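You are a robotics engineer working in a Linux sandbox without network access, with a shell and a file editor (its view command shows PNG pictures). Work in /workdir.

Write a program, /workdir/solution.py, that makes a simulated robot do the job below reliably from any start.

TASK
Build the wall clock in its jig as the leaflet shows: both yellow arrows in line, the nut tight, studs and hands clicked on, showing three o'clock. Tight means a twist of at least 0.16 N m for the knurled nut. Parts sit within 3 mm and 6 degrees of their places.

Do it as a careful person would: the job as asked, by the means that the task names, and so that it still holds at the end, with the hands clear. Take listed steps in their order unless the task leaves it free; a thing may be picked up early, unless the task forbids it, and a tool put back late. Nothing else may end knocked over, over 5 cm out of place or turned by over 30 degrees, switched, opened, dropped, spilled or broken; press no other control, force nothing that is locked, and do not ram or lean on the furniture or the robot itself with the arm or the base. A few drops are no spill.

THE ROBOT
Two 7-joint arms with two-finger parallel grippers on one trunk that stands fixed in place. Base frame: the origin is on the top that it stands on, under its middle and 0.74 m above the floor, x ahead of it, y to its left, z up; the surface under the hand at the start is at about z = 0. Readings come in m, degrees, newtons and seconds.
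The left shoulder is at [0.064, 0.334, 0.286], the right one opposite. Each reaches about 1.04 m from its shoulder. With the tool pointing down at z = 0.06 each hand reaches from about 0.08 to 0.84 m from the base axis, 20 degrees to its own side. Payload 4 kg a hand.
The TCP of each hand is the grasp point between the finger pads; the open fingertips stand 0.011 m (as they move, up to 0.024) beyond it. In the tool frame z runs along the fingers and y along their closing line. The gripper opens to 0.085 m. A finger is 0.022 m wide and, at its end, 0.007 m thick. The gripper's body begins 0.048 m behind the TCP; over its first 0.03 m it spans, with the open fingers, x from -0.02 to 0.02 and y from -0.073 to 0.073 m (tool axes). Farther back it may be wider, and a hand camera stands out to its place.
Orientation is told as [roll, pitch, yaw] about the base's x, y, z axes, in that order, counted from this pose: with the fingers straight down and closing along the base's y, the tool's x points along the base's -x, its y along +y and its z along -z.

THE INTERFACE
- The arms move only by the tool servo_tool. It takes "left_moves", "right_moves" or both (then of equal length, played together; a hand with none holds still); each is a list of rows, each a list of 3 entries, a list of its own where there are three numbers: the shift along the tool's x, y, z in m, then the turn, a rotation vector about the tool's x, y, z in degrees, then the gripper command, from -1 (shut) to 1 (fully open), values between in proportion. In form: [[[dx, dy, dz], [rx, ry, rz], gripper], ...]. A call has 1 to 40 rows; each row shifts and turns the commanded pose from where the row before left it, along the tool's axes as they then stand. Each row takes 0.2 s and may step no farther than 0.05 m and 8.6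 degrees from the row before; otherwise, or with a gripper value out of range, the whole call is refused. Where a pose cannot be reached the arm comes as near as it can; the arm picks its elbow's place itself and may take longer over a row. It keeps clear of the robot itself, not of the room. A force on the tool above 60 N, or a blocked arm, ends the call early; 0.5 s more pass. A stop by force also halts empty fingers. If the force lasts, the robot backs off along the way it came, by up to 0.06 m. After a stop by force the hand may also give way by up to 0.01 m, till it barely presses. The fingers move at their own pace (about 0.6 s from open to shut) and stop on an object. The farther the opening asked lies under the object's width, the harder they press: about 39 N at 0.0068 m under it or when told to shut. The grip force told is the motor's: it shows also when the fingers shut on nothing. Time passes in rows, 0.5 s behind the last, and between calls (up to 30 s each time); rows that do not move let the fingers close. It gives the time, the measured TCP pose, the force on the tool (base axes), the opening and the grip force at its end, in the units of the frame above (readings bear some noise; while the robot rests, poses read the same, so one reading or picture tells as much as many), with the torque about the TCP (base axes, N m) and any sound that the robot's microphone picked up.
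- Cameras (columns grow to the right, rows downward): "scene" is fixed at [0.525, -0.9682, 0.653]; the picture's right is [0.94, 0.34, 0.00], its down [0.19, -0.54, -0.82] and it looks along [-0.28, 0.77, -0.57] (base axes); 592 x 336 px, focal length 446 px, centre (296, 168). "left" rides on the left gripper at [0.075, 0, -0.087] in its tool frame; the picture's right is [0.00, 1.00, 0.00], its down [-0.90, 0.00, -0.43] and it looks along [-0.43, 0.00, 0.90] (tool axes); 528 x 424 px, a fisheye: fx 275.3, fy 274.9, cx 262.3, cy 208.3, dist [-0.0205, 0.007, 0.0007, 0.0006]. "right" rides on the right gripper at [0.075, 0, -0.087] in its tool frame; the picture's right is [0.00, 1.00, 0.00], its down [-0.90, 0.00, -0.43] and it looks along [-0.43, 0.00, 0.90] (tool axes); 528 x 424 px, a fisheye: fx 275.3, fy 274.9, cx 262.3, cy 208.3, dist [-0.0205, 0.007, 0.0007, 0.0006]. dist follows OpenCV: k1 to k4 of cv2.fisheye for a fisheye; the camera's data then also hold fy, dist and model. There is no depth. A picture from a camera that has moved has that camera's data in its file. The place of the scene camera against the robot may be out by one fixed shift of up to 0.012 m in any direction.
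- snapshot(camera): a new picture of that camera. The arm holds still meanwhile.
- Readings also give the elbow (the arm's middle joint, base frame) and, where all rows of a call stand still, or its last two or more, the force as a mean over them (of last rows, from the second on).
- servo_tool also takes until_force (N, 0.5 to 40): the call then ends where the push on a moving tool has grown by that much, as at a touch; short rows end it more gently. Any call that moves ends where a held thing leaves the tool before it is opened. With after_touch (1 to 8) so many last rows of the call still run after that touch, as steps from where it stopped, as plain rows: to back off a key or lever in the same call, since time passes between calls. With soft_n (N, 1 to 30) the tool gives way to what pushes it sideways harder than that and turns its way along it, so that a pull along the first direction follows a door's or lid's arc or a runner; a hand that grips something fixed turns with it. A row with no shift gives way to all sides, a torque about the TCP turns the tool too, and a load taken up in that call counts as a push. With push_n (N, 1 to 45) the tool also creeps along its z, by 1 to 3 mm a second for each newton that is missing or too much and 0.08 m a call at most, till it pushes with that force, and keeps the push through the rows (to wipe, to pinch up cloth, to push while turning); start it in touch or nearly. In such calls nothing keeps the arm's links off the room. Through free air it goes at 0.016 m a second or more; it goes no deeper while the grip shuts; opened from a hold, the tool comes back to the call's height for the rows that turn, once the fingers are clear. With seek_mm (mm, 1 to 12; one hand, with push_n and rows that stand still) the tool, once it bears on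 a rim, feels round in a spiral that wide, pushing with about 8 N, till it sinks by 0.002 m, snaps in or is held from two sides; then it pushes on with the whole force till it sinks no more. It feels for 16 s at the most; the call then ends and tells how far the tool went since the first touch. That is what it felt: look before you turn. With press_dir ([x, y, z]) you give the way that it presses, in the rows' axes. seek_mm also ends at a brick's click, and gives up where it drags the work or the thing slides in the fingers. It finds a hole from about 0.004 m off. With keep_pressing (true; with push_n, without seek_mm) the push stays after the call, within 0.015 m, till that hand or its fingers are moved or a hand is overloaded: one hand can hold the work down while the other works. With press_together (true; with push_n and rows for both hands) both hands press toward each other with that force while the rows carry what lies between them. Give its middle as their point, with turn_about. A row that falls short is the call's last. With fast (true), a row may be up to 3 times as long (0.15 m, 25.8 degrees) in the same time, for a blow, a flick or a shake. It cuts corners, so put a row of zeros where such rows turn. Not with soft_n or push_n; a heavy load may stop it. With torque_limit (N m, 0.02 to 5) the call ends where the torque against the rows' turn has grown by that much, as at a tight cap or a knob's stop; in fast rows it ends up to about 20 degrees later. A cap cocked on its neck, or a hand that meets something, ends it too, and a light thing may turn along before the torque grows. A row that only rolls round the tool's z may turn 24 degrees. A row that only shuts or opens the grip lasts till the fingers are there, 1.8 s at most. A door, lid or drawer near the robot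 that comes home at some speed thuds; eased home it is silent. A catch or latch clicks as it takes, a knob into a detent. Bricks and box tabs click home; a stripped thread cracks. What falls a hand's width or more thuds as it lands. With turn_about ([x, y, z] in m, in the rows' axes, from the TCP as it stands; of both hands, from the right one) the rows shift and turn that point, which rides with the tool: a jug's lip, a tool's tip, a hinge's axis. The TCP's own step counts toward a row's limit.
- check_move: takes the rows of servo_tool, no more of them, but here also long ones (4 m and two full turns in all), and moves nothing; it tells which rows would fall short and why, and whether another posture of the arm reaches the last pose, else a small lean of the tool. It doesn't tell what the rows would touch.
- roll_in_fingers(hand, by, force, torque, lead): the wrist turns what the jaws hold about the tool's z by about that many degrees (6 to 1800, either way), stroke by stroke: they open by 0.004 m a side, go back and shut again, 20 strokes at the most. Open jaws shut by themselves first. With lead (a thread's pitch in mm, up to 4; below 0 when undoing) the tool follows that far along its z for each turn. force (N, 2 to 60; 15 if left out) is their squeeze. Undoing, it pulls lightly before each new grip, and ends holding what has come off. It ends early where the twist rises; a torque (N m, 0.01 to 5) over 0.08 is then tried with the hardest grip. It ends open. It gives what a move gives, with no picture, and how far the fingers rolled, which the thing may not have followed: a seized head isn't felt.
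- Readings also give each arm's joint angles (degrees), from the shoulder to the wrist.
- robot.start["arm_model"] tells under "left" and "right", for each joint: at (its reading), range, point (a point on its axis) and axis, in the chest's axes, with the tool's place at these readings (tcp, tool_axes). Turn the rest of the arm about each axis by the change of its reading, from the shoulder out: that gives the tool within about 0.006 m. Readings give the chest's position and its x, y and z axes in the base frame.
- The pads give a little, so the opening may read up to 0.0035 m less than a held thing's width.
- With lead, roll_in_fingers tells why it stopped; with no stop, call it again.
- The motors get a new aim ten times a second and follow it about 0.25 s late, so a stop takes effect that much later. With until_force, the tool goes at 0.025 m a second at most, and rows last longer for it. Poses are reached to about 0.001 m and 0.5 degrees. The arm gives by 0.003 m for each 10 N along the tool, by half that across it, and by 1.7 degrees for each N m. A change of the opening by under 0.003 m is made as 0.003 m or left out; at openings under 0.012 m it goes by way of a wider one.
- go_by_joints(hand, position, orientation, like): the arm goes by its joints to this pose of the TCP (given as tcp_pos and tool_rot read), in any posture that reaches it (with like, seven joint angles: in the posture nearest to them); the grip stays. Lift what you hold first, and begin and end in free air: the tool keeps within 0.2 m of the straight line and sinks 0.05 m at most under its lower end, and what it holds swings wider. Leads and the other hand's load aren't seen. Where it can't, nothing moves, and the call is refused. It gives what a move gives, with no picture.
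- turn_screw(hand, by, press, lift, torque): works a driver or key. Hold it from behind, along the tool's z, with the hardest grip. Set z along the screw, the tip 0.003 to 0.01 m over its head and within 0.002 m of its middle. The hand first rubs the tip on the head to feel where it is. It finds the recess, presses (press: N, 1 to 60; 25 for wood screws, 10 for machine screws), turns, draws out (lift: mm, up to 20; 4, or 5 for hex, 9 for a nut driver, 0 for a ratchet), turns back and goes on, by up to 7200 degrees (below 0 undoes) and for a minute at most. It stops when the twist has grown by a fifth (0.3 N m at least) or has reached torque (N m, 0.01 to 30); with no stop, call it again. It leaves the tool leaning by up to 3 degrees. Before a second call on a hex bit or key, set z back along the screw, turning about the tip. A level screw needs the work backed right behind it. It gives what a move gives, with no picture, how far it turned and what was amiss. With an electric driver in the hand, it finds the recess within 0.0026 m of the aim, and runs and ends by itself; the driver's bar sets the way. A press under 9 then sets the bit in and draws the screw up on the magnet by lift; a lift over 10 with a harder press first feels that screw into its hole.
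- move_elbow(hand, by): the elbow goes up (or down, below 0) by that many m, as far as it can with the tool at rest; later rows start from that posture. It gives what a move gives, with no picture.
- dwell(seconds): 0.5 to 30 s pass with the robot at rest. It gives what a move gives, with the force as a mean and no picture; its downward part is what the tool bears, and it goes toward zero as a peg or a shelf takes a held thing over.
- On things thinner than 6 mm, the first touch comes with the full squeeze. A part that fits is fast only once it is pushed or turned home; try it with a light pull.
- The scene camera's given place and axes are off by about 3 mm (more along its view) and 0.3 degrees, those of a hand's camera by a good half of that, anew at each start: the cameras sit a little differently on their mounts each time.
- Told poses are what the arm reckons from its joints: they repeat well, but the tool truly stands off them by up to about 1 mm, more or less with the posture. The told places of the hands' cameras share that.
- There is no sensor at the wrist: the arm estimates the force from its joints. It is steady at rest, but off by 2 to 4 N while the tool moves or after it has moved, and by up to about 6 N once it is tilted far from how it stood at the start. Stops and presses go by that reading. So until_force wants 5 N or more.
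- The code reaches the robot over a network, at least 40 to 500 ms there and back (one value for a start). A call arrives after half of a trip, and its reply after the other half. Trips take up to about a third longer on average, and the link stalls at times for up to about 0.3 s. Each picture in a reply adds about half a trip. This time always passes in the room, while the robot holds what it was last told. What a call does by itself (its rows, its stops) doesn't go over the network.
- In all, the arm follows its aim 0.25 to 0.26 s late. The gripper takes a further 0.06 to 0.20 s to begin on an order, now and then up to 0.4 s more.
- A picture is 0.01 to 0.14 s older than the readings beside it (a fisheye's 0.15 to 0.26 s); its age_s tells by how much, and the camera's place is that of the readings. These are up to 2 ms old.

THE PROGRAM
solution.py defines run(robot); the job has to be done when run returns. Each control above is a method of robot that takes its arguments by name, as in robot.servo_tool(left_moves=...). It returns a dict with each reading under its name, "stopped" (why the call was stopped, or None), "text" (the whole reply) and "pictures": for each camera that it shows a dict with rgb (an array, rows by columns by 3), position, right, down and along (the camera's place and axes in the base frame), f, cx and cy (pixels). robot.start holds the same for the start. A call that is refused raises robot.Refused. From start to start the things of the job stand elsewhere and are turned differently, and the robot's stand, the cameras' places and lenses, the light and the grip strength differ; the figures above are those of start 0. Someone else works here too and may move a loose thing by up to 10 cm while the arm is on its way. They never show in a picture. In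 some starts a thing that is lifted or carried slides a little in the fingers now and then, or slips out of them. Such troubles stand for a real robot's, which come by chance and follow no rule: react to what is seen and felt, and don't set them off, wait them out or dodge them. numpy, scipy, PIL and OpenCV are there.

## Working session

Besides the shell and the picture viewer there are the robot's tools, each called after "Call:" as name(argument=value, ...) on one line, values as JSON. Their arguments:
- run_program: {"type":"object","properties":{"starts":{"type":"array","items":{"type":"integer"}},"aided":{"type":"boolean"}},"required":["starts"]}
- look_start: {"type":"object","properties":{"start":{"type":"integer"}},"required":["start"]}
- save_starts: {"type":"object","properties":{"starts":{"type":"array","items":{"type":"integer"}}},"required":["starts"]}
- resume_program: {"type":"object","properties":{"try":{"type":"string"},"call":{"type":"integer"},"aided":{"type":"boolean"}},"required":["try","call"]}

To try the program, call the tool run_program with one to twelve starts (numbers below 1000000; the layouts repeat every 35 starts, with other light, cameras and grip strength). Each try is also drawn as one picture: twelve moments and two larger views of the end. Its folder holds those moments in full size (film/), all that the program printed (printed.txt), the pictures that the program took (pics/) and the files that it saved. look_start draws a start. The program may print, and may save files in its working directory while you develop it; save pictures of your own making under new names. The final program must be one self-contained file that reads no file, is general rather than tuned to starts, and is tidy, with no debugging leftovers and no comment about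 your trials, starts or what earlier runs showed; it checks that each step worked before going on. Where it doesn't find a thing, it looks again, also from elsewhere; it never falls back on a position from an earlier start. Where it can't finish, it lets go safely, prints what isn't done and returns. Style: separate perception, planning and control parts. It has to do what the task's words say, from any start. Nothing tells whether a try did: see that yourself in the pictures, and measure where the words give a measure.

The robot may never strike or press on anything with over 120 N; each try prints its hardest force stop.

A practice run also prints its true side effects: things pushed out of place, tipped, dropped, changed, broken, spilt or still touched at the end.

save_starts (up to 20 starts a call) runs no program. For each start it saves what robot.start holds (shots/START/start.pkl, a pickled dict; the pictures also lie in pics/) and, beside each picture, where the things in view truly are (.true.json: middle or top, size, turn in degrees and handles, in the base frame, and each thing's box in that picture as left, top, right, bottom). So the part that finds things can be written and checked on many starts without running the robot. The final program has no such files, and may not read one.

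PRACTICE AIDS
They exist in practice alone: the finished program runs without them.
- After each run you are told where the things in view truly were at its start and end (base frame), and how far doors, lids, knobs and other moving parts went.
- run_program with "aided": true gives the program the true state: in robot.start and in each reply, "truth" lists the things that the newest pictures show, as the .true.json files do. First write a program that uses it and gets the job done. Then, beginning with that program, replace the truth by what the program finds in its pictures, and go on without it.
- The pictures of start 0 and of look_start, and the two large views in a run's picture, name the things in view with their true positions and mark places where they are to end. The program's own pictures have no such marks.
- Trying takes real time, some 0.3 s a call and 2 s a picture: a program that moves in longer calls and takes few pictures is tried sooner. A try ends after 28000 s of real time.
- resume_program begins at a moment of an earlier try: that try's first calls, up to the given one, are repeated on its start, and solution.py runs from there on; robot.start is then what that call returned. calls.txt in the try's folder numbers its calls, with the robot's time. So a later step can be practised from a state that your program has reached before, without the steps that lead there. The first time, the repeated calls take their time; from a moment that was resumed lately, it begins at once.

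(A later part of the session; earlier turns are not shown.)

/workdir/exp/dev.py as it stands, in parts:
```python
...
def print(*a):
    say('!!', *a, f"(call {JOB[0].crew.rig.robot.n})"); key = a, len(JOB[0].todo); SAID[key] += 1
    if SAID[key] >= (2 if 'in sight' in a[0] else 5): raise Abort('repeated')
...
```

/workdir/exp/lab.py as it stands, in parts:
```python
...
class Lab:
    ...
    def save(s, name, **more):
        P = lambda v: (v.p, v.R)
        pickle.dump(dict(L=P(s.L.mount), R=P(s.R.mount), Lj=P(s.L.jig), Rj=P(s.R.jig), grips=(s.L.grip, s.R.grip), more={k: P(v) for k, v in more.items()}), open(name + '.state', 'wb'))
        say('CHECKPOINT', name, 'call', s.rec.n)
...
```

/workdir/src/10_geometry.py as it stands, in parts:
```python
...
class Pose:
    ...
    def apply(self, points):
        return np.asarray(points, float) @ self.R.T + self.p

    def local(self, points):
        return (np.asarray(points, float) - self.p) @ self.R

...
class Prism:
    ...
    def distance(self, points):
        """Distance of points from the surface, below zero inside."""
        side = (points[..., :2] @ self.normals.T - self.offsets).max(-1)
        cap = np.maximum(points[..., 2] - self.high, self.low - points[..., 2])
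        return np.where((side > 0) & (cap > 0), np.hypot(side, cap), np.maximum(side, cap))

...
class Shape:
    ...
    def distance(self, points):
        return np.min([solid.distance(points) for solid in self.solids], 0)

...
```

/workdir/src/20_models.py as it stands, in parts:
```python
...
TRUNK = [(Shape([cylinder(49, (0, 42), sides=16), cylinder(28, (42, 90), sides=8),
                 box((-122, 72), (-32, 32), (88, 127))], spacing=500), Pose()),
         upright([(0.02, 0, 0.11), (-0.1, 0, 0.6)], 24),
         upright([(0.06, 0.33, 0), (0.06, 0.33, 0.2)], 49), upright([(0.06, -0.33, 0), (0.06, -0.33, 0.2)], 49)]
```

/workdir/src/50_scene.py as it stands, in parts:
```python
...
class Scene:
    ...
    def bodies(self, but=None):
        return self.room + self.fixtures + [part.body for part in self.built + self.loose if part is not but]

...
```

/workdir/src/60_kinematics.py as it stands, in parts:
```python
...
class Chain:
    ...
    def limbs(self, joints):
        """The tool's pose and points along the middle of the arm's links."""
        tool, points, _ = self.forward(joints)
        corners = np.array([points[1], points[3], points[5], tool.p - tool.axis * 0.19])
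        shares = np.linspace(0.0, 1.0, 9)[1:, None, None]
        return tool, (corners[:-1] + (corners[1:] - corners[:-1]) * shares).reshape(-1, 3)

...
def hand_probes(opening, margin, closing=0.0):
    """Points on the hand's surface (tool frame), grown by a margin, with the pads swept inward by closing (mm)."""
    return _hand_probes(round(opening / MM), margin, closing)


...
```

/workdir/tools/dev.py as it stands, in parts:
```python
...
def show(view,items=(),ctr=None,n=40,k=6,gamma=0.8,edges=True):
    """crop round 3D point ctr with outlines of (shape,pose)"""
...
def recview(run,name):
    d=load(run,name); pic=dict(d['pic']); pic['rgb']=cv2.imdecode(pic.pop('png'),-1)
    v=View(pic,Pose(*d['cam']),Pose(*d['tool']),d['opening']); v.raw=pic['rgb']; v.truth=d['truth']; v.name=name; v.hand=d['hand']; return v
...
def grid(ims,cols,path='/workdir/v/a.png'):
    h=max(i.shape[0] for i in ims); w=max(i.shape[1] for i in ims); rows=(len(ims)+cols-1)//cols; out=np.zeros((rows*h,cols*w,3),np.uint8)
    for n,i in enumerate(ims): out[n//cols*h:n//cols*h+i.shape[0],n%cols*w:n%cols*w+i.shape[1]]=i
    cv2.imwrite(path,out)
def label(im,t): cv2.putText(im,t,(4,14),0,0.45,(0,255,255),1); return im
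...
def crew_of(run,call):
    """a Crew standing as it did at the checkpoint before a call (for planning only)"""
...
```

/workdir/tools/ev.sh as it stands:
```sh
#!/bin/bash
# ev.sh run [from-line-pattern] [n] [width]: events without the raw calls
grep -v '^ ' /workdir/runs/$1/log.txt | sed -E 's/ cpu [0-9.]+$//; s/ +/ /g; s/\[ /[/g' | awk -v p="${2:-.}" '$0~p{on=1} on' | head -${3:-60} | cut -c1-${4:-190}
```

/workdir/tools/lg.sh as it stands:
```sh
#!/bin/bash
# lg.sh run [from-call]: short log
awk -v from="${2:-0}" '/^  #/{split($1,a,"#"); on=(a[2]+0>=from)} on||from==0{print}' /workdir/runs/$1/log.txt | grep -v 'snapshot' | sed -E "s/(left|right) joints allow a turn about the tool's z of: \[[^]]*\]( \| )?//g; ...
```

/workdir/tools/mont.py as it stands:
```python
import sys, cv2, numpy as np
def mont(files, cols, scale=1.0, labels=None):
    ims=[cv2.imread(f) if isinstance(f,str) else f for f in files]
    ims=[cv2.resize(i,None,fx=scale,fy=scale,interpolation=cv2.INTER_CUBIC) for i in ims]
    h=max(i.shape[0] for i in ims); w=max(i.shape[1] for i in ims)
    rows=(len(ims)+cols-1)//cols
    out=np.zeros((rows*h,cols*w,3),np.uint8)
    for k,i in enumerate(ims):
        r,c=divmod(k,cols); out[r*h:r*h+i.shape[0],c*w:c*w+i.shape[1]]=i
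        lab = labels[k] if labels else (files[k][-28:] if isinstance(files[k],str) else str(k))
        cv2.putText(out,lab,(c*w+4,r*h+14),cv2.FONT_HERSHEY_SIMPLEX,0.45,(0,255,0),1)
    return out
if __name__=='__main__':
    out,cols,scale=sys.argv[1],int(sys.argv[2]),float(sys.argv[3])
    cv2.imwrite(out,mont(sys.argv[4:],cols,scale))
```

```bash
cd /workdir; tools/ev.sh 034_start171 '== movement' 40 170; tools/lg.sh 034_start171 196 260 | head -24
```

```text
== movement t=469 call 184
> move movement@[-247.7 -23.2 -1.2] tilt 0 yaw 63.8 tr 0.53 -> movement left cost 1.7 slant 12 spare 6.0 w 55.6
> confirm v0188 True movement@[-248.2 -23.1 -1.3] tilt 0 yaw 63.6 tr 0.53
!! Setback: the left arm didn't get through: stopped in row 2 (left hand): the held thing left the tool; the commanded pose is now the measured one. (call 192)
== movement t=492 call 194
> stock ['v0197', 'v0200'] at [-243.4 -14.9 13.6]: ['move 1.00'] movement@[-278.1 -17.5 -1.2] tilt 0 yaw 45.9 tr 0.48
> search movement missing 0 spared 0
> move movement@[-278.1 -17.5 -1.2] tilt 0 yaw 45.9 tr 0.48 -> rest 0 left cost 1.8 slant 31 spare 6.0 w 55.6
> confirm v0204 True movement@[-279.4 -16.7 -1.3] tilt 0 yaw 45.5 tr 0.48
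!! Setback: the left arm fell short. (call 208)
== movement t=530 call 212
> stock ['v0215', 'v0218'] at [-264.2 2.1 14.2]: ['move 1.00'] movement@[-271.6 -6.2 -1.2] tilt 0 yaw 38.9 tr 0.51
> search movement missing 0 spared 0
> move movement@[-271.6 -6.2 -1.2] tilt 0 yaw 38.9 tr 0.51 -> rest 0 left cost 2.3 slant 31 spare 6.0 w 55.6
> confirm v0223 True movement@[-272.5 -5.1 -1.3] tilt 0 yaw 38.1 tr 0.51
!! Setback: the left arm fell short. (call 227)
== movement t=573 call 231
> stock ['v0234', 'v0237'] at [-256.5 8.6 14.1]: ['move 1.00'] movement@[-262.2 2. -1.2] tilt 0 yaw 41.8 tr 0.51
> search movement missing 0 spared 0
> move movement@[-262.2 2. -1.2] tilt 0 yaw 41.8 tr 0.51 -> rest 0 left cost 1.8 slant 31 spare 6.0 w 55.6
> confirm v0241 True movement@[-263.4 3.4 -1.3] tilt 0 yaw 41.4 tr 0.51
!! Setback: the left arm fell short. (call 245)
== movement t=606 call 249
> stock ['v0252', 'v0255'] at [-250.8 15.8 13.9]: ['move 1.00'] movement@[-255.7 10.4 -1.2] tilt 0 yaw 43.5 tr 0.46
> search movement missing 0 spared 0
> move movement@[-255.7 10.4 -1.2] tilt 0 yaw 43.5 tr 0.46 -> rest 0 left cost 3.0 slant 45 spare 6.0 w 55.6
> confirm v0261 True movement@[-255.7 10. -1.2] tilt 0 yaw 43.9 tr 0.46
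!! Setback: the left arm fell short. (call 266)
!! Setback: the left arm fell short. (call 270)
!! ABORT repeated
!! END 661.1 cpu 128.81189884 MB 179
 #196 dwell {'seconds': 0.5} t=499.2 
 #198 {} t=501.7 l n=4 p=[ 141. -219.7 154. ] r=[-0.1, 19.9, 63.2] F=[0.5, -1.5, -1.3] w=0.0 g=26.6 
 #199 dwell {'seconds': 0.5} t=503.1 
> stock ['v0197', 'v0200'] at [-243.4 -14.9 13.6]: ['move 1.00'] movement@[-278.1 -17.5 -1.2] tilt 0 yaw 45.9 tr 0.48 cpu 1.1
> search movement missing 0 spared 0
> move movement@[-278.1 -17.5 -1.2] tilt 0 yaw 45.9 tr 0.48 -> rest 0 left cost 1.8 slant 31 spare 6.0 w 55.6
 #201 {} t=507.5 l n=1 p=[ 140.9 -219.9 154. ] r=[0.1, 19.9, 63.2] F=[0.3, -1.6, -1.2] w=0.0684 g=0.1 
 #202 go_by_joints {} t=513.4 l n=0 p=[ 170.6 -336.6 63.2] r=[0.3, -31.2, -179.5] F=[0.8, -1.5, 0.4] w=0.0684 g=0.1 
 #203 dwell {'seconds': 0.5} t=514.9 
> confirm v0204 True movement@[-279.4 -16.7 -1.3] tilt 0 yaw 45.5 tr 0.48 cpu 0.1
 #205 {} t=516.8 l n=1 p=[ 168.9 -337.1 62.7] r=[-0.1, -30.7, -179.4] F=[0.9, -1.2, 0.7] w=0.0684 g=0.1 
 #206 {'until_force': 8.0} t=520.7 l n=15 p=[ 145.5 -337.5 24.5] r=[0.0, -30.8, -179.4] F=[1.5, -0.6, 0.3] w=0.0684 g=0.1 
 #207 {} t=522.1 l n=1 p=[ 145.9 -337.6 25.8] r=[-0.1, -30.7, -179.8] F=[1.4, -1.4, 2.5] w=0.056 g=33.5 
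 #208 {} t=523.4 l n=2 p=[ 145.1 -332.5 46.5] r=[-1.6, -30.2, -178.3] F=[2.2, -6.9, -14.7] w=0.056 g=34.0 
!! Setback: the left arm fell short. (call 208)
 #209 {'until_force': 15.0} t=526.0 l n=4 p=[ 143.8 -324.5 47.5] r=[-4.3, -30.7, -176.9] F=[0.9, -0.5, -2.3] w=0.056 g=33.8 stopped in row 4 (left hand): the arm was blocked; the commanded pose is now the measured one
 TEXT stops so far: 1 | stopped in row 4 (left hand): the arm was blocked; the commanded pose is now the measured one
 #210 {} t=527.4 l n=1 p=[ 143.8 -324.5 47.5] r=[-4.3, -30.8, -176.8] F=[0.8, 0.0, 0.4] w=0.06 g=0.1 
 TEXT stops so far: 1
 #211 {} t=528.7 l n=2 p=[ 143.7 -323.7 87.6] r=[-4.3, -30.8, -176.7] F=[1.0, -0.2, -0.4] w=0.06 g=0.1 
 TEXT stops so far: 1
 #212 {} t=530.5 l n=1 p=[ 143.7 -323.8 87.4] r=[-4.3, -30.8, -176.8] F=[0.9, -0.2, 0.2] w=0.0 g=27.2 
 TEXT stops so far: 1
== movement t=530 call 212
```

```bash
cd /workdir; cat src/60_kinematics.py
```

```text
# ======================================================================================
# Planning: kinematics, clearance and routes
# ======================================================================================

JOINT_MARGIN = 3.0
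SWING_TO_MAST, FARTHEST_LEAN_BACK, REARMOST = 112.0, -35.0, -0.06
CRUISE_HEIGHTS = (0.15, 0.25, 0.36)
SIGHT = np.array([-np.sin(np.radians(13.0)), 0.0, np.cos(np.radians(13.0))])


def tool_down(camera_side, lean=0.0):
    """The tool's axes with the fingers down, leaning toward the side on which the camera rides."""
    return turn(Z, camera_side + 180.0) @ DOWN @ turn(Y, lean)


def viewpoint(target, distance, axes):
    """The tool's pose from which its camera sees a target clear of the fingers."""
    return Pose(target - axes @ (MOUNT.p + distance * SIGHT), axes)


class Chain:
    """The joints of one arm (degrees), from the shoulder to the wrist."""

    def __init__(self, start, hand):
        model = start["arm_model"][hand]
        chest = Pose(start["chest position"], orthonormal(np.array(start["chest axes"], float).T))
        self.limits = np.array(model["range"], float)
        self.limits[0, 1] = min(self.limits[0, 1], SWING_TO_MAST)
        self._anchor(chest @ Pose(model["tcp"], orthonormal(np.array(model["tool_axes"], float).T)),
                     chest.apply(model["point"]), unit(np.array(model["axis"], float) @ chest.R.T))
        self._anchor(*self.forward(-np.array(model["at"], float)))
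        self.shoulder = np.r_[self.points[0, :2], self.points[1, 2]]
        self.upper, self.lower = np.diff(self.points[1::2, 2])
        self.wrist_to_tool = self.tool.p[2] - self.points[5, 2]
        self.senses = np.sign(self.axes.sum(1))
        self.shunned = []

    def _anchor(self, tool, points, axes):
        self.tool, self.points, self.axes = tool, points, axes
        self.spin = np.cross(np.eye(3)[None], axes[:, None])
        self.spin_twice = self.spin @ self.spin

    def forward(self, joints):
        """The tool's pose, a point on each joint's axis, and these axes."""
        angles = np.radians(joints)[:, None, None]
        steps = np.eye(3) + np.sin(angles) * self.spin + (1 - np.cos(angles)) * self.spin_twice
        rotation, shift = np.eye(3), np.zeros(3)
        points, axes = np.empty((7, 3)), np.empty((7, 3))
        for i, step in enumerate(steps):
            points[i], axes[i] = rotation @ self.points[i] + shift, rotation @ self.axes[i]
            rotation = rotation @ step
            shift = points[i] - rotation @ self.points[i]
        return Pose(shift, rotation) @ self.tool, points, axes

    def margin(self, joints):
        return float(np.minimum(joints - self.limits[:, 0], self.limits[:, 1] - joints).min())

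    def track(self, joints, goal, margin=JOINT_MARGIN):
        """The joints that reach a near goal with the least motion, as the arm does it; else None."""
        for _ in range(12):
            tool, points, axes = self.forward(joints)
            swing = goal.R @ tool.R.T
            error = np.r_[goal.p - tool.p, 0.15 * (swing - swing.T)[(2, 0, 1), (1, 2, 0)]]
            if np.linalg.norm(error) < 0.3 * MM:
                return joints if self.margin(joints) >= margin else None
            jacobian = np.vstack([np.cross(axes, tool.p - points).T, 0.3 * axes.T])
            step = np.degrees(jacobian.T @ np.linalg.solve(jacobian @ jacobian.T + 1e-5 * np.eye(6), error))
            joints = joints + step * min(1.0, 15.0 / np.abs(step).max())
        return None

    def follow(self, joints, goals):
        """The postures along straight tool moves through the goals; None if the arm can't follow."""
        trail, here = [], self.forward(joints)[0]
        margin = JOINT_MARGIN if self.margin(joints) >= JOINT_MARGIN else self.margin(joints) - 2.0
        for goal in goals:
            distance, angle = here.gap(goal)
            count = int(max(distance / 0.025, angle / 10.0)) + 1
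            for share in np.arange(1, count + 1) / count:
                before, joints = joints, self.track(joints, here.toward(goal, share), margin)
                if joints is None or np.abs(joints - before).max() > 25.0:
                    return None
                trail.append(joints)
            here = goal
        return trail

    def _rough_postures(self, goal, swivel):
        reach = goal.p - goal.axis * self.wrist_to_tool - self.shoulder
        cosine = (reach @ reach - self.upper ** 2 - self.lower ** 2) / (2 * self.upper * self.lower)
        if abs(cosine) >= 1.0:
            return
        elbow = np.degrees(np.arccos(cosine))
        folded = turn(Z, swivel) @ (self.upper * Z + self.lower * turn(Y, elbow) @ Z)
        ahead = reach[0] ** 2 + reach[1] ** 2 - folded[1] ** 2
        if ahead <= 0.0:
            return
        lean = np.degrees(np.arctan2(np.sqrt(ahead), reach[2]) - np.arctan2(folded[0], folded[2]))
        base = wrap(heading(reach) - heading([np.sqrt(ahead), folded[1]]))
        forearm = turn(Z, base) @ turn(Y, lean) @ turn(Z, swivel) @ turn(Y, elbow)
        wrist = forearm.T @ goal.R @ self.tool.R.T
        bend = angle_between(wrist[:, 2], Z)
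        for sense in (1.0, -1.0):
            roll = heading(sense * wrist[:, 2])
            spin = heading((turn(Y, -sense * bend) @ turn(Z, -roll) @ wrist)[:, 0])
            yield np.array([base, lean, swivel, elbow, roll, sense * bend, spin]) * self.senses

    def strain(self, joints):
        """How awkward a posture is: twisted limbs, joints near their stops, or trouble with one like it."""
        room = np.minimum(joints - self.limits[:, 0], self.limits[:, 1] - joints)
        twist = np.array([max(0.0, joints[0] - 65) / 40, joints[2] / 60, joints[4] / 130, 0.7 * (joints[5] < 10)])
        troubles = sum(np.abs(joints - other)[:6].max() < 20 for other, _ in self.shunned)
        return float(twist @ twist + 2 * (np.maximum(0.0, 1 - room / 20) ** 2).sum() + 1.5 * troubles)

    def shun(self, joints, here):
        """Notes a posture that the robot didn't go into from another."""
        self.shunned.append((joints, min(12.0, np.abs(joints - here)[:6].max() / 2)))

    def is_shunned(self, joints):
        return any(np.abs(joints - other)[:6].max() < radius for other, radius in self.shunned)

    def effort(self, joints, posture):
        """What it costs to go from one posture into another."""
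        return self.strain(posture) + float(np.abs(posture - joints).max()) / 150.0

    def postures(self, goal, swivels=(0, 25, -25, 50, -50, 75, -75)):
        """Postures that put the tool at the goal, the easiest first."""
        rough = [joints for swivel in swivels for joints in self._rough_postures(goal, swivel)
                 if self.margin(joints) > 0.0]
        for joints in sorted(rough, key=self.strain):
            exact = self.track(joints, goal)
            if exact is not None:
                yield exact

    @staticmethod
    def tucked(base, spin):
        """A posture with the hand high and drawn in."""
        return np.array([base, -25.0, 0.0, 68.0, 0.0, 108.0, np.clip(spin, -160.0, 160.0)])

    def limbs(self, joints):
        """The tool's pose and points along the middle of the arm's links."""
        tool, points, _ = self.forward(joints)
        corners = np.array([points[1], points[3], points[5], tool.p - tool.axis * 0.19])
        shares = np.linspace(0.0, 1.0, 9)[1:, None, None]
        return tool, (corners[:-1] + (corners[1:] - corners[:-1]) * shares).reshape(-1, 3)

    def bodies(self, joints, radius=56):
        """The arm as an obstacle."""
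        tool, points, _ = self.forward(joints)
        corners = [points[1], points[3], points[5], tool.p - tool.axis * 0.15]
        return [*(upright(pair, radius) for pair in zip(corners, corners[1:])), (hand_bulk(), tool)]


@functools.lru_cache(maxsize=None)
def hand_bulk():
    return Shape(finger_solids(FULL_OPENING, 42, 10) + palm_solids(FULL_OPENING, 15), spacing=500)


@functools.lru_cache(maxsize=None)
def _hand_probes(opening_mm, margin, closing):
    opening = opening_mm * MM
    fingers = [solid.skin(3 if solid.high > 0 else 8) for solid in finger_solids(opening, closing, margin)]
    return np.vstack(fingers + [solid.skin(14) for solid in palm_solids(opening, margin + 3)])


def hand_probes(opening, margin, closing=0.0):
    """Points on the hand's surface (tool frame), grown by a margin, with the pads swept inward by closing (mm)."""
    return _hand_probes(round(opening / MM), margin, closing)


def touches(points, bodies, radius=0.0):
    """Whether any point comes within the radius of any body (shape, pose)."""
    middle = points.mean(0)
    spread = np.linalg.norm(points - middle, axis=1).max() + radius
    for shape, pose in bodies:
        centre = pose.local(middle)
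        if (centre < shape.low - spread).any() or (centre > shape.high + spread).any():
            continue
        local = pose.local(points)
        near = local[((local > shape.low - radius) & (local < shape.high + radius)).all(1)]
        if len(near) and shape.distance(near).min() < radius:
            return True
    return False


class Mover:
    """An arm with its hand and load among obstacles."""

    LINK_RADIUS, LINK_MARGIN = 0.054, 0.008
    TRAVEL_MARGIN = 0.008
    STRIDE = np.array([3.0, 3.0, 4.0, 4.0, 8.0, 8.0, 10.0])

    def __init__(self, chain, bodies, probes):
        self.chain, self.bodies, self.probes = chain, bodies, probes
        self.column = upright([chain.shoulder - Z * 0.09, chain.shoulder + Z * 0.06], 75)

    def hand_fits(self, tool, margin=0.0, probes=None):
        return not touches(tool.apply(self.probes if probes is None else probes), [*self.bodies, self.column], margin)

    def hand_passes(self, tools, margin, probes=None):
        """Whether the hand fits all along a straight move through some poses."""
        between = (first.toward(second, share) for first, second in zip(tools, tools[1:])
                   for share in np.linspace(0.0, 1.0, int(first.gap(second)[0] / 0.012) + 2)[1:-1])
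        return all(self.hand_fits(tool, margin, probes) for tool in itertools.chain(tools, between))

    def links_fit(self, joints, margin=LINK_MARGIN):
        return not (self.chain.is_shunned(joints)
                    or touches(self.chain.limbs(joints)[1], self.bodies, self.LINK_RADIUS + margin))

    def fits(self, joints):
        return self.links_fit(joints) and self.hand_fits(self.chain.forward(joints)[0], self.TRAVEL_MARGIN)

    def can_go_on(self, joints, onward, margin=LINK_MARGIN):
        trail = self.chain.follow(joints, onward)
        return trail is not None and all(self.links_fit(posture, margin) for posture in [joints, *trail])

    def posture_for(self, goal, onward=()):
        """A free posture at the goal from which the tool can move on through further poses."""
        for joints in itertools.islice(self.chain.postures(goal), 6):
            if self.can_go_on(joints, onward):
                return joints
        return None

    def _sweep(self, joints, target):
        """The legs and postures of a move by joints, cut up so that the tool keeps near its line."""
        count = int(np.abs(target - joints).max() / 5.0) + 2
        trail = list(np.linspace(joints, target, count + 1))
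        places = np.array([self.chain.forward(posture)[0].p for posture in trail])
        stray = np.linalg.norm(places - np.linspace(places[0], places[-1], len(places)), axis=1).max()
        if stray < 0.15 and places[:, 2].min() > min(places[0, 2], places[-1, 2]) - 0.035:
            return [target], trail[1:]
        (first_legs, first), (last_legs, last) = (self._sweep(*ends) for ends in (
            (joints, trail[count // 2]), (trail[count // 2], target)))
        return first_legs + last_legs, first + last

    def _trace(self, joints, stops):
        """Checks a way through poses (straight moves) and postures (moves by joints)."""
        legs, trail = [], [joints]
        for stop in stops:
            if isinstance(stop, Pose):
                new_legs, part = [stop], self.chain.follow(trail[-1], [stop])
            else:
                new_legs, part = self._sweep(trail[-1], stop)
            if part is None:
                return None, None
            legs, trail = legs + new_legs, trail + part
        return legs, trail

    def _is_clear(self, joints, ends, extra=0.0):
        """Whether a posture on a route is clear of everything, with room to spare away from the route's ends."""
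        tool = self.chain.forward(joints)[0]
        room = min(self.TRAVEL_MARGIN + extra, np.linalg.norm(ends - tool.p, axis=1).min() / 8)
        return self.links_fit(joints, extra) and self.hand_fits(tool, room)

    def _strides(self, joints, target, ends):
        """The postures on the direct way of the joints to a target, as far as it is clear."""
        steps = np.linspace(joints, target, int(np.abs((target - joints) / self.STRIDE).max()) + 2)[1:]
        return list(itertools.takewhile(lambda step: self._is_clear(step, ends, 0.002), steps))

    def _explore(self, start, goal, ends, chance):
        """Postures that link two others, found by growing a tree of clear moves from each; None if they don't meet."""
        anchors = np.array([start, goal, *(self.chain.tucked(end[0], end[6]) for end in (start, goal))])
        low, high = (self.chain.limits + [JOINT_MARGIN, -JOINT_MARGIN]).T
        low[1] = min(FARTHEST_LEAN_BACK, start[1], goal[1])
        trees = [[[start]], [[goal]]]

        def grow(tree, target):
            path = min(tree, key=lambda path: np.linalg.norm((path[-1] - target) / self.STRIDE))
            steps = self._strides(path[-1], target, ends)
            tree += [path + [step] for step in steps[::-3]]
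            return path + steps[-1:]

        def linked(first, second):
            return any(np.allclose(step, second) for step in self._strides(first, second, ends)[-1:])

        for round_ in range(200):
            target = chance.dirichlet([0.5] * 4) @ anchors + chance.normal(0, 30, 7)
            first = grow(trees[round_ % 2], np.clip(target, low, high))
            second = grow(trees[1 - round_ % 2], first[-1])
            if np.allclose(first[-1], second[-1]):
                path, kept = (first + second[-2::-1])[::-1 if round_ % 2 else 1], [0]
                while kept[-1] < len(path) - 1:
                    shortcuts = (i for i in range(len(path) - 1, kept[-1], -1) if linked(path[kept[-1]], path[i]))
                    kept.append(next(shortcuts, kept[-1] + 1))
                return [path[i] for i in kept[1:]]
        return None

    def route(self, joints, posture, onward=(), exact=False):
        """Legs (poses for straight moves, postures for moves by joints) to a posture's pose, or None.

        Unless exact, the arm may arrive in another posture that serves as well.
        """
        here, goal = self.chain.forward(joints)[0], self.chain.forward(posture)[0]
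        ends = np.array([here.p, goal.p])

        def above(pose, height):
            return pose.raised(max(0.0, height - pose.p[2]))

        def climbs(start, pose):
            trails = [self.chain.follow(start, [above(pose, height)]) for height in (0.0, *CRUISE_HEIGHTS)]
            return [(self.chain.forward(trail[-1])[0], trail[-1]) for trail in trails
                    if trail and all(self._is_clear(step, ends) for step in trail[1:])]

        def ways():
            for height in () if exact else (0.0, *CRUISE_HEIGHTS[:2]):
                yield [above(here, height), above(goal, height), goal]
            pairs = sorted(itertools.product(climbs(joints, here), climbs(posture, goal)),
                           key=lambda pair: pair[0][0].p[2] + pair[1][0].p[2])
            tucked = [self.chain.tucked(end[0], end[6]) for end in (joints, posture)]
            for via, ((rise, _), (_, fall)) in itertools.product(([], tucked[1:], tucked[:1], tucked), pairs):
                yield [rise, *via, fall, goal]
            chance = np.random.default_rng(len(self.chain.shunned))
            for (rise, risen), (_, fall) in pairs[:1] + pairs[-2:]:
                via = self._explore(risen, fall, ends, chance)
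                if via:
                    yield [rise, *via, goal]

        for stops in ways():
            legs, trail = self._trace(joints, stops)
            if (trail and self.chain.strain(trail[-1]) < self.chain.strain(posture) + 0.5
                    and self.can_go_on(trail[-1], onward, 0.002) and all(self._is_clear(step, ends) for step in trail[2:])):
                return legs
        return None
```

```bash
cd /workdir; cat tools/see.py | head -40; ls runs/034_start171/film | head -20; tools/lg.sh 034_start171 184 260 | head -14; tools/lg.sh 034_start171 258 260 | head -24
```

```text
"""see.py RUN u,v,z half-size view... : crops round a jig-frame place; with the believed outlines of the checkpoint's fixtures"""
exec(open('/workdir/tools/dev.py').read())
import os
def jig_of(r):
    fs=glob.glob(f'/workdir/runs/{r}/state*.pkl')
    if fs: return state(r).jig
    L=int(r.split('start')[1])%35
    return Pose.level([.238,.18,0],0) if L in(9,11,21) else Pose.level([.289,-.0937,0],45) if L in(2,3,12,14,24,33) else Pose.level([.324,-.1287,0],45)
if __name__=='__main__':
    ims=[]
    for spec in sys.argv[1:]:
        r,pl,n,names=spec.split(':'); r=r if '_' in r else os.environ.get('R','032')+'_start'+r; J=jig_of(r); c=J.apply(np.array(pl.split(','),float)*MM); n=int(n)
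        for nm in names.split(','):
            v=recview(r,'v%04d'%int(nm)); ims.append(label(show(v,[(JIG,J)] if os.environ.get('J') else [],c,n,300/(2*n),gamma=0.7),f'{r[-3:]} {nm}'))
            t=[x for x in tr(v) if apart(np.array(x['centre']),c)<0.03]
            print(r,nm,[(x['name'][:5],np.round(J.local(np.array(x['centre']))*1000,1).tolist(),x['tilt'],round(wrap(x['yaw']-J.yaw))) for x in t])
    grid(ims,4)
00_0s.png
01_33s.png
02_54s.png
03_86s.png
04_113s.png
05_183s.png
06_229s.png
07_289s.png
08_366s.png
09_462s.png
10_541s.png
11_667s.png
> stock ['v0181', 'v0184'] at [-127.9 84.9 6.5]: ['gold 1.00'] white stud@[-127.4 21.9 6. ] tilt 90 yaw 16.5 tr 0.42; gold stud@[-128. 84.8 6.5] tilt 0 yaw -64.8 tr 0.68 cpu 1.3
> search gold stud missing 0 spared 0
== movement t=469 call 184
> move movement@[-247.7 -23.2 -1.2] tilt 0 yaw 63.8 tr 0.53 -> movement left cost 1.7 slant 12 spare 6.0 w 55.6
 #185 {} t=473.1 l n=1 p=[ 113.4 -123.7 94.8] r=[0.0, 0.0, 90.0] F=[0.6, -0.4, -2.0] w=0.068 g=0.0 
 #186 go_by_joints {} t=478.1 l n=0 p=[ 170. -318. 72.5] r=[-0.1, -11.9, -161.2] F=[0.5, 0.6, -0.6] w=0.068 g=0.0 
 #187 dwell {'seconds': 0.5} t=479.5 
> confirm v0188 True movement@[-248.2 -23.1 -1.3] tilt 0 yaw 63.6 tr 0.53 cpu 0.1
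 #189 {} t=481.4 l n=1 p=[ 169. -318.7 72.9] r=[0.0, -11.9, -161.3] F=[0.4, 0.4, -0.9] w=0.068 g=0.1 
 #190 {'until_force': 8.0} t=485.6 l n=16 p=[ 160.3 -321.8 29.3] r=[0.0, -11.9, -161.3] F=[0.5, -0.2, -1.1] w=0.068 g=0.1 
 #191 {} t=486.9 l n=1 p=[ 160.3 -321.9 29.8] r=[0.0, -11.9, -161.8] F=[0.0, -0.3, 0.4] w=0.056 g=34.0 
 #192 {} t=488.5 l n=2 p=[ 160.7 -321.1 79.8] r=[0.0, -11.9, -161.8] F=[0.4, 0.4, -0.3] w=0.038 g=0.1 stopped in row 2 (left hand): the held thing left the tool; the commanded pose is now the measured one
 TEXT stopped in row 2 (left hand): the held thing left the tool; the commanded pose is now the measured one
!! Setback: the left arm didn't get through: stopped in row 2 (left hand): the held thing left the tool; the commanded pose is now the measured one. (call 192)
 #258 go_by_joints {} t=630.4 l n=0 p=[ 224.8 -166.9 438.5] r=[-7.4, 6.2, -7.4] F=[-0.5, -1.1, -0.6] w=0.068 g=0.0 
 TEXT stops so far: 2
 #259 go_by_joints {} t=634.0 l n=0 p=[ 178.3 -302.8 53.7] r=[0.3, 44.9, -1.5] F=[0.9, -0.2, 0.7] w=0.068 g=0.0 
 TEXT stops so far: 2
 #260 dwell {'seconds': 0.5} t=635.5 
 TEXT stops so far: 2
> confirm v0261 True movement@[-255.7 10. -1.2] tilt 0 yaw 43.9 tr 0.46 cpu 0.1
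 #262 {} t=637.4 l n=1 p=[ 179.5 -303.2 55.1] r=[-0.3, 45.2, -1.3] F=[0.8, -0.1, 1.2] w=0.068 g=0.1 
 TEXT stops so far: 2
 #263 {'until_force': 8.0} t=641.3 l n=15 p=[ 146.8 -302.2 24.8] r=[-0.2, 45.2, -1.3] F=[1.8, 0.1, 1.2] w=0.068 g=0.0 
 TEXT stops so far: 2
 #264 {'until_force': 6.0} t=643.5 l n=6 p=[ 146.9 -302.4 22.3] r=[0.0, 45.3, -1.2] F=[1.3, 0.2, 5.0] w=0.0684 g=1.5 
 TEXT stops so far: 2
 #265 {} t=645.0 l n=1 p=[ 148.6 -303.7 24.8] r=[0.1, 45.1, -1.1] F=[2.9, -1.6, 7.8] w=0.056 g=33.8 
 TEXT stops so far: 2
 #266 {} t=646.4 l n=2 p=[ 147.7 -294.3 63.7] r=[2.2, 44.3, -0.7] F=[4.4, 15.0, -6.5] w=0.056 g=33.6 
 TEXT stops so far: 2
!! Setback: the left arm fell short. (call 266)
 #267 {'until_force': 15.0} t=648.6 l n=4 p=[ 146.3 -285.2 74.9] r=[5.1, 45.1, 0.9] F=[4.6, 19.0, -9.9] w=0.056 g=33.9 
 TEXT stops so far: 2
 #268 go_by_joints {} t=654.6 l n=0 p=[165.3 176. 627.2] r=[-27.7, -7.9, 20.1] F=[-0.4, -1.5, -1.0] w=0.056 g=34.0 
 TEXT stops so far: 2
 #269 go_by_joints {} t=659.9 l n=0 p=[ 125.4 -230.8 59.9] r=[-0.3, 45.3, -10.3] F=[1.3, -0.3, 0.5] w=0.056 g=33.2 
 TEXT stops so far: 2
```

```bash
cd /workdir; python3 -c "
from PIL import Image
a=Image.open('runs/034_start171/film/10_541s.png'); b=Image.open('runs/034_start171/film/11_667s.png'); print(a.size)
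c=Image.open('runs/034_start171/film/09_462s.png')
w,h=a.size
im=Image.new('RGB',(w*2,h*2)); im.paste(c,(0,0)); im.paste(a,(w,0)); im.paste(b,(0,h)); im.save('v/a.png')"; ls runs/034_start171/pics | tail -12; grep -a -E '#(19[0-3]|20[2-9]|26[4-9]|270) ' runs/034_start171/log.txt | grep -o -E '#[0-9]+|q=\[[^]]*\]' | paste - - | head -20; tools/lg.sh 034_start171 270 260 | head
```

```text
(640, 400)
275_left.json
275_left.png
279_left.json
279_left.png
291_left.json
291_left.png
294_left.json
294_left.png
301_left.json
301_left.png
313_left.json
313_left.png
#190	q=[ 75  63  -1  55 -12  62 -88]
#191	q=[ 75  63  -1  55 -12  62 -88]
#192	q=[ 75  59  -1  53 -12  67 -89]
#193	q=[ 75  57  -1  52 -12  71 -90]
#202	q=[ 68  76   0  25 -28  91 -66]
#203	#204
#205	q=[ 68  76   0  25 -28  91 -66]
#206	q=[ 70  76  -1  31 -28  85 -65]
#207	q=[ 70  77  -1  30 -28  86 -65]
#208	q=[ 70  75   0  31 -28  87 -67]
#209	q=[ 70  75   0  29 -27  90 -68]
#264	q=[ 55  86 -48  30   6  88 111]
#265	q=[ 55  86 -48  30   6  89 110]
#266	q=[ 55  82 -48  31   6  92 108]
#267	q=[ 55  82 -48  30   6  94 107]
#268	q=[ 55 -25   0  68   0 108 107]
#269	q=[ 63  69  -5  52 -32  88 134]
#270	q=[ 63  71  -4  51 -33  88 136]
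 #270 {} t=661.1 l n=1 p=[ 126. -230.8 39. ] r=[-0.3, 45.8, -10.5] F=[2.6, 0.0, 8.9] w=0.056 g=33.8 
 TEXT stops so far: 2
!! Setback: the left arm fell short. (call 270)
!! ABORT repeated
!! END 661.1 cpu 128.81189884 MB 179
 #271 {} t=664.3 l n=11 p=[ 350.1 -132. 201.3] r=[0.2, -0.6, -10.1] F=[-1.2, -1.1, -1.9] w=0.056 g=33.6 
 TEXT stops so far: 2
 #272 dwell {'seconds': 0.5} t=665.7 
 TEXT stops so far: 2
```

View /workdir/v/a.png

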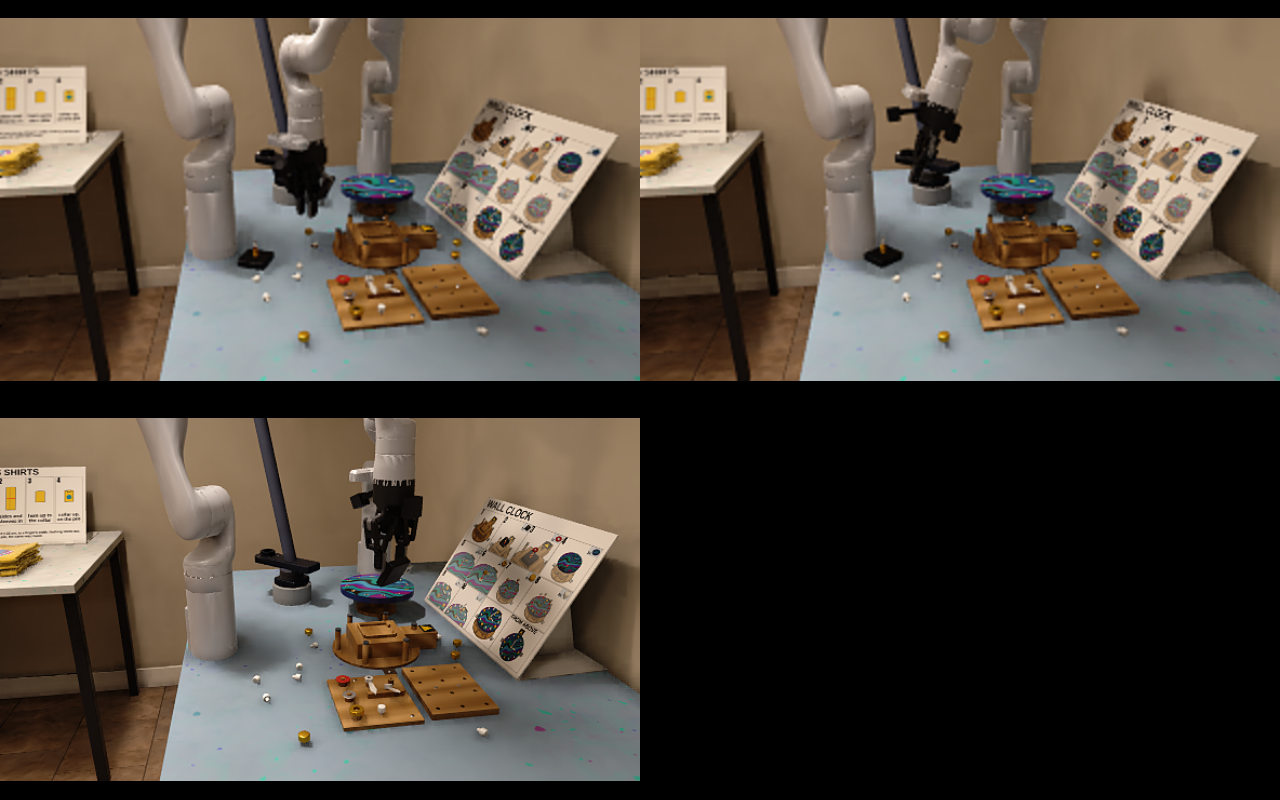

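```bash
cd /workdir; cat tools/dev.py | head -70; cat > /tmp/a.py <<'E'
exec(open('/workdir/tools/dev.py').read())
c=crew_of('034_start171',212)
c=c[0] if isinstance(c,tuple) else c
print(c.right.joints, c.right.chain.shoulder)
for q in ([70,77,-1,30,-28,86,-65],[70,75,0,31,-28,87,-67],[70,75,0,29,-27,90,-68],[55,86,-48,30,6,89,110],[55,82,-48,31,6,92,108],[55,82,-48,30,6,94,107]):
    q=np.array(q,float); tool,pts=c.left.chain.limbs(q); sh=c.right.chain.shoulder
    d=np.linalg.norm(pts-sh,axis=1); i=d.argmin(); hp=tool.apply(hand_probes(0.056,0.3)); e=np.linalg.norm((hp-sh)[:,:2],axis=1); j=e.argmin()
    print(q,np.round(pts[i]-sh,3),round(d[i],3),i,'hand',np.round(hp[j]-sh,3),round(e[j],3), np.round(tool.local(hp[j]),3))
    for s,p in c.right.chain.bodies(c.right.joints)[:2]: print('   ',round(s.distance(p.local(pts)).min()-0.054,3),round(s.distance(p.local(hp)).min(),3),end='')
    print()
E
OMP_NUM_THREADS=1 python3 /tmp/a.py
```

```text
import glob, pickle, sys, json, time
for f in sorted(glob.glob('/workdir/src/[1-6]*.py')): exec(compile(open(f).read(),f,'exec'))
sys.path.insert(0,'/workdir/tools')
from mont import mont
np.set_printoptions(suppress=True,linewidth=160)
def load(run,name): return pickle.load(open(f'/workdir/runs/{run}/{name}.pkl','rb'))
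def start(s): return pickle.load(open(f'/workdir/shots/{s}/start.pkl','rb'))
M0=Pose(MOUNT.p+np.array([-0.72,-0.41,-0.6])*MM, MOUNT.R@turn([0.27,-0.146,-0.04],0.31).T)
def oldview(run,name,mount=None):
    d=load(run,name); h=d['cam']
    T=Pose(d[h+'_tcp_pos'],Rotation.from_euler('xyz',d[h+'_tool_rot'],degrees=True).as_matrix()@DOWN)
    v=View(d['pic'],T@(mount or M0),T,d[h+'_width']); v.raw=d['pic']['rgb']; return v
def show(view,items=(),ctr=None,n=40,k=6,gamma=0.8,edges=True):
    """crop round 3D point ctr with outlines of (shape,pose)"""
    im=(getattr(view,'raw',None)/255. if hasattr(view,'raw') else view.rgb)[...,::-1]
    im=(255*np.clip(im/max(0.4,np.percentile(im,99.5)),0,1)**gamma).astype(np.uint8)
    if ctr is None: x0=y0=0
    else:
        u=view.project(np.asarray(ctr,float)); x0,y0=int(np.clip(u[0],0,im.shape[1]))-n,int(np.clip(u[1],0,im.shape[0]))-n
        im=cv2.copyMakeBorder(im,n,n,n,n,0)[y0+n:y0+3*n,x0+n:x0+3*n]
    im=cv2.resize(im,None,fx=k,fy=k,interpolation=cv2.INTER_CUBIC)
    for it in items:
        e=Edges(view,it[0],it[1],1.5,tint=it[2] if len(it)>2 else None)
        if len(e.points)==0: continue
        for p,a in zip(e.pixels,e.agreement()):
            q=(p-(x0,y0)+0.5)*k-0.5
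            cv2.circle(im,(int(round(q[0])),int(round(q[1]))),1 if k>=2 else 0,(0,255,0) if a>0.4 else (255,0,255),-1)
    return im
def tri(views,pix):
    A=np.zeros((3,3)); b=np.zeros(3)
    for v,u in zip(views,pix):
        d=v.ray(np.array(u,float)); M=np.eye(3)-np.outer(d,d); A+=M; b+=M@v.camera.p
    return np.linalg.solve(A,b)
def measure(make,x0,views,sig=None,reaches=(4,3,2,1.5,1.5,1.5),tint=None):
    """make(x)->list of (shape,pose); fits parameters x by edges (sample counts must not change for small steps)"""
    x=np.array(x0,float); sig=np.full(len(x),3.0) if sig is None else np.array(sig,float)
    for reach in reaches:
        H=np.diag(sig**-2.0); g=-(x-x0)/sig**2; base=make(x); alt=[make(x+np.eye(len(x))[i]*1e-4) for i in range(len(x))]
        for j,(sh,po) in enumerate(base):
            W=po.apply(sh.points); dW=np.array([(a[j][1].apply(a[j][0].points)-W)/1e-4 if len(a[j][0].points)==len(W) else W*0 for a in alt])
            for v in views:
                e=Edges(v,sh,po,reach,[b for i,b in enumerate(base) if i!=j],tint)
                if not len(e.points): continue
                idx=np.argmin(((e.points[:,None]-W[None])**2).sum(-1),1)
                J=np.einsum('pnk,nk->np',dW[:,idx],e.gradient); w=e.weights(0.6*reach)
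                H+=J.T@(J*w[:,None]); g+=J.T@(w*e.offsets)
        x+=np.linalg.solve(H,g)
    return x
def labview(run,name):
    d=load(run,name); v=View(d['pic'],Pose(*d['cam']),Pose(*d['tool']),d['opening']); v.raw=d['pic']['rgb']; return v
def recview(run,name):
    d=load(run,name); pic=dict(d['pic']); pic['rgb']=cv2.imdecode(pic.pop('png'),-1)
    v=View(pic,Pose(*d['cam']),Pose(*d['tool']),d['opening']); v.raw=pic['rgb']; v.truth=d['truth']; v.name=name; v.hand=d['hand']; return v
def state(run,call=None):
    fs=sorted(glob.glob(f'/workdir/runs/{run}/state*.pkl'))
    if call is not None: fs=[f for f in fs if int(f[-8:-4])<=call] or fs[:1]
    d=pickle.load(open(fs[-1],'rb')); G=globals(); sc=Scene(); sc.furnish(Pose(*d['jig']),Pose(*d['leaflet']))
    sc.fixtures=[(G[n],Pose(*p)) for n,p in d['fixtures']]; sc.loose=[Part(G[n],Pose(*p),t,m) for n,p,t,m in d['loose']]; sc.built=[Part(G[n],Pose(*p)) for n,p in d['built']]
    sc.saved=d; return sc
def tr(view,name=''):
    t=view.truth or []; t=t.get('things',t) if isinstance(t,dict) else t
    return [x for x in t if name in x['name']]
def grid(ims,cols,path='/workdir/v/a.png'):
    h=max(i.shape[0] for i in ims); w=max(i.shape[1] for i in ims); rows=(len(ims)+cols-1)//cols; out=np.zeros((rows*h,cols*w,3),np.uint8)
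    for n,i in enumerate(ims): out[n//cols*h:n//cols*h+i.shape[0],n%cols*w:n%cols*w+i.shape[1]]=i
    cv2.imwrite(path,out)
def label(im,t): cv2.putText(im,t,(4,14),0,0.45,(0,255,255),1); return im
TN={'clock movement':MOVEMENT_KIND,'rubber washer':RUBBER_KIND,'steel washer':STEEL_KIND,'knurled nut':NUT_KIND,'gold hour stud':GOLD_KIND,'white hour stud':WHITE_KIND,'hour hand':HOUR_KIND,'minute hand':MINUTE_KIND}
def stocks(run):
    import re; out=[]
[ -1.5 -25.   -0.2  68.   -0.7 108.  104.1] [ 0.059834   -0.32991199  0.2858    ]
[ 70.  77.  -1.  30. -28.  86. -65.] [ 0.177 -0.007 -0.099] 0.203 23 hand [ 0.059  0.024 -0.272] 0.064 [-0.011 -0.028  0.02 ]
    0.115 0.138    0.385 0.491
[ 70.  75.   0.  31. -28.  87. -67.] [ 0.181 -0.004 -0.081] 0.198 23 hand [ 0.069  0.002 -0.141] 0.069 [-0.065 -0.006 -0.082]
    0.108 0.126    0.376 0.478
[ 70.  75.   0.  29. -27.  90. -68.] [ 0.182 -0.003 -0.07 ] 0.195 23 hand [ 0.068 -0.022 -0.247] 0.071 [-0.011  0.028  0.02 ]
    0.104 0.119    0.375 0.471
[ 55.  86. -48.  30.   6.  89. 110.] [ 0.221  0.026 -0.13 ] 0.257 23 hand [ 0.061 -0.002 -0.267] 0.061 [ 0.011 -0.033  0.02 ]
    0.176 0.132    0.504 0.486
[ 55.  82. -48.  31.   6.  92. 108.] [ 0.219  0.028 -0.086] 0.237 23 hand [ 0.061  0.003 -0.227] 0.062 [ 0.011 -0.035  0.02 ]
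    0.149 0.094    0.482 0.451
[ 55.  82. -48.  30.   6.  94. 107.] [ 0.223  0.03  -0.082] 0.239 23 hand [ 0.065  0.009 -0.222] 0.065 [ 0.011 -0.035  0.02 ]
    0.15 0.093    0.483 0.449
```

```bash
cd /workdir; cat > /tmp/a.py <<'E'
exec(open('/workdir/tools/dev.py').read())
ims=[]
for n in (200,204,255,261):
    v=recview('034_start171','v%04d'%n); ims.append(label(show(v,[TRUNK[3]],None,k=1,gamma=0.7),str(n)))
grid(ims,2)
E
OMP_NUM_THREADS=1 python3 /tmp/a.py
```

```text
(no output)
```

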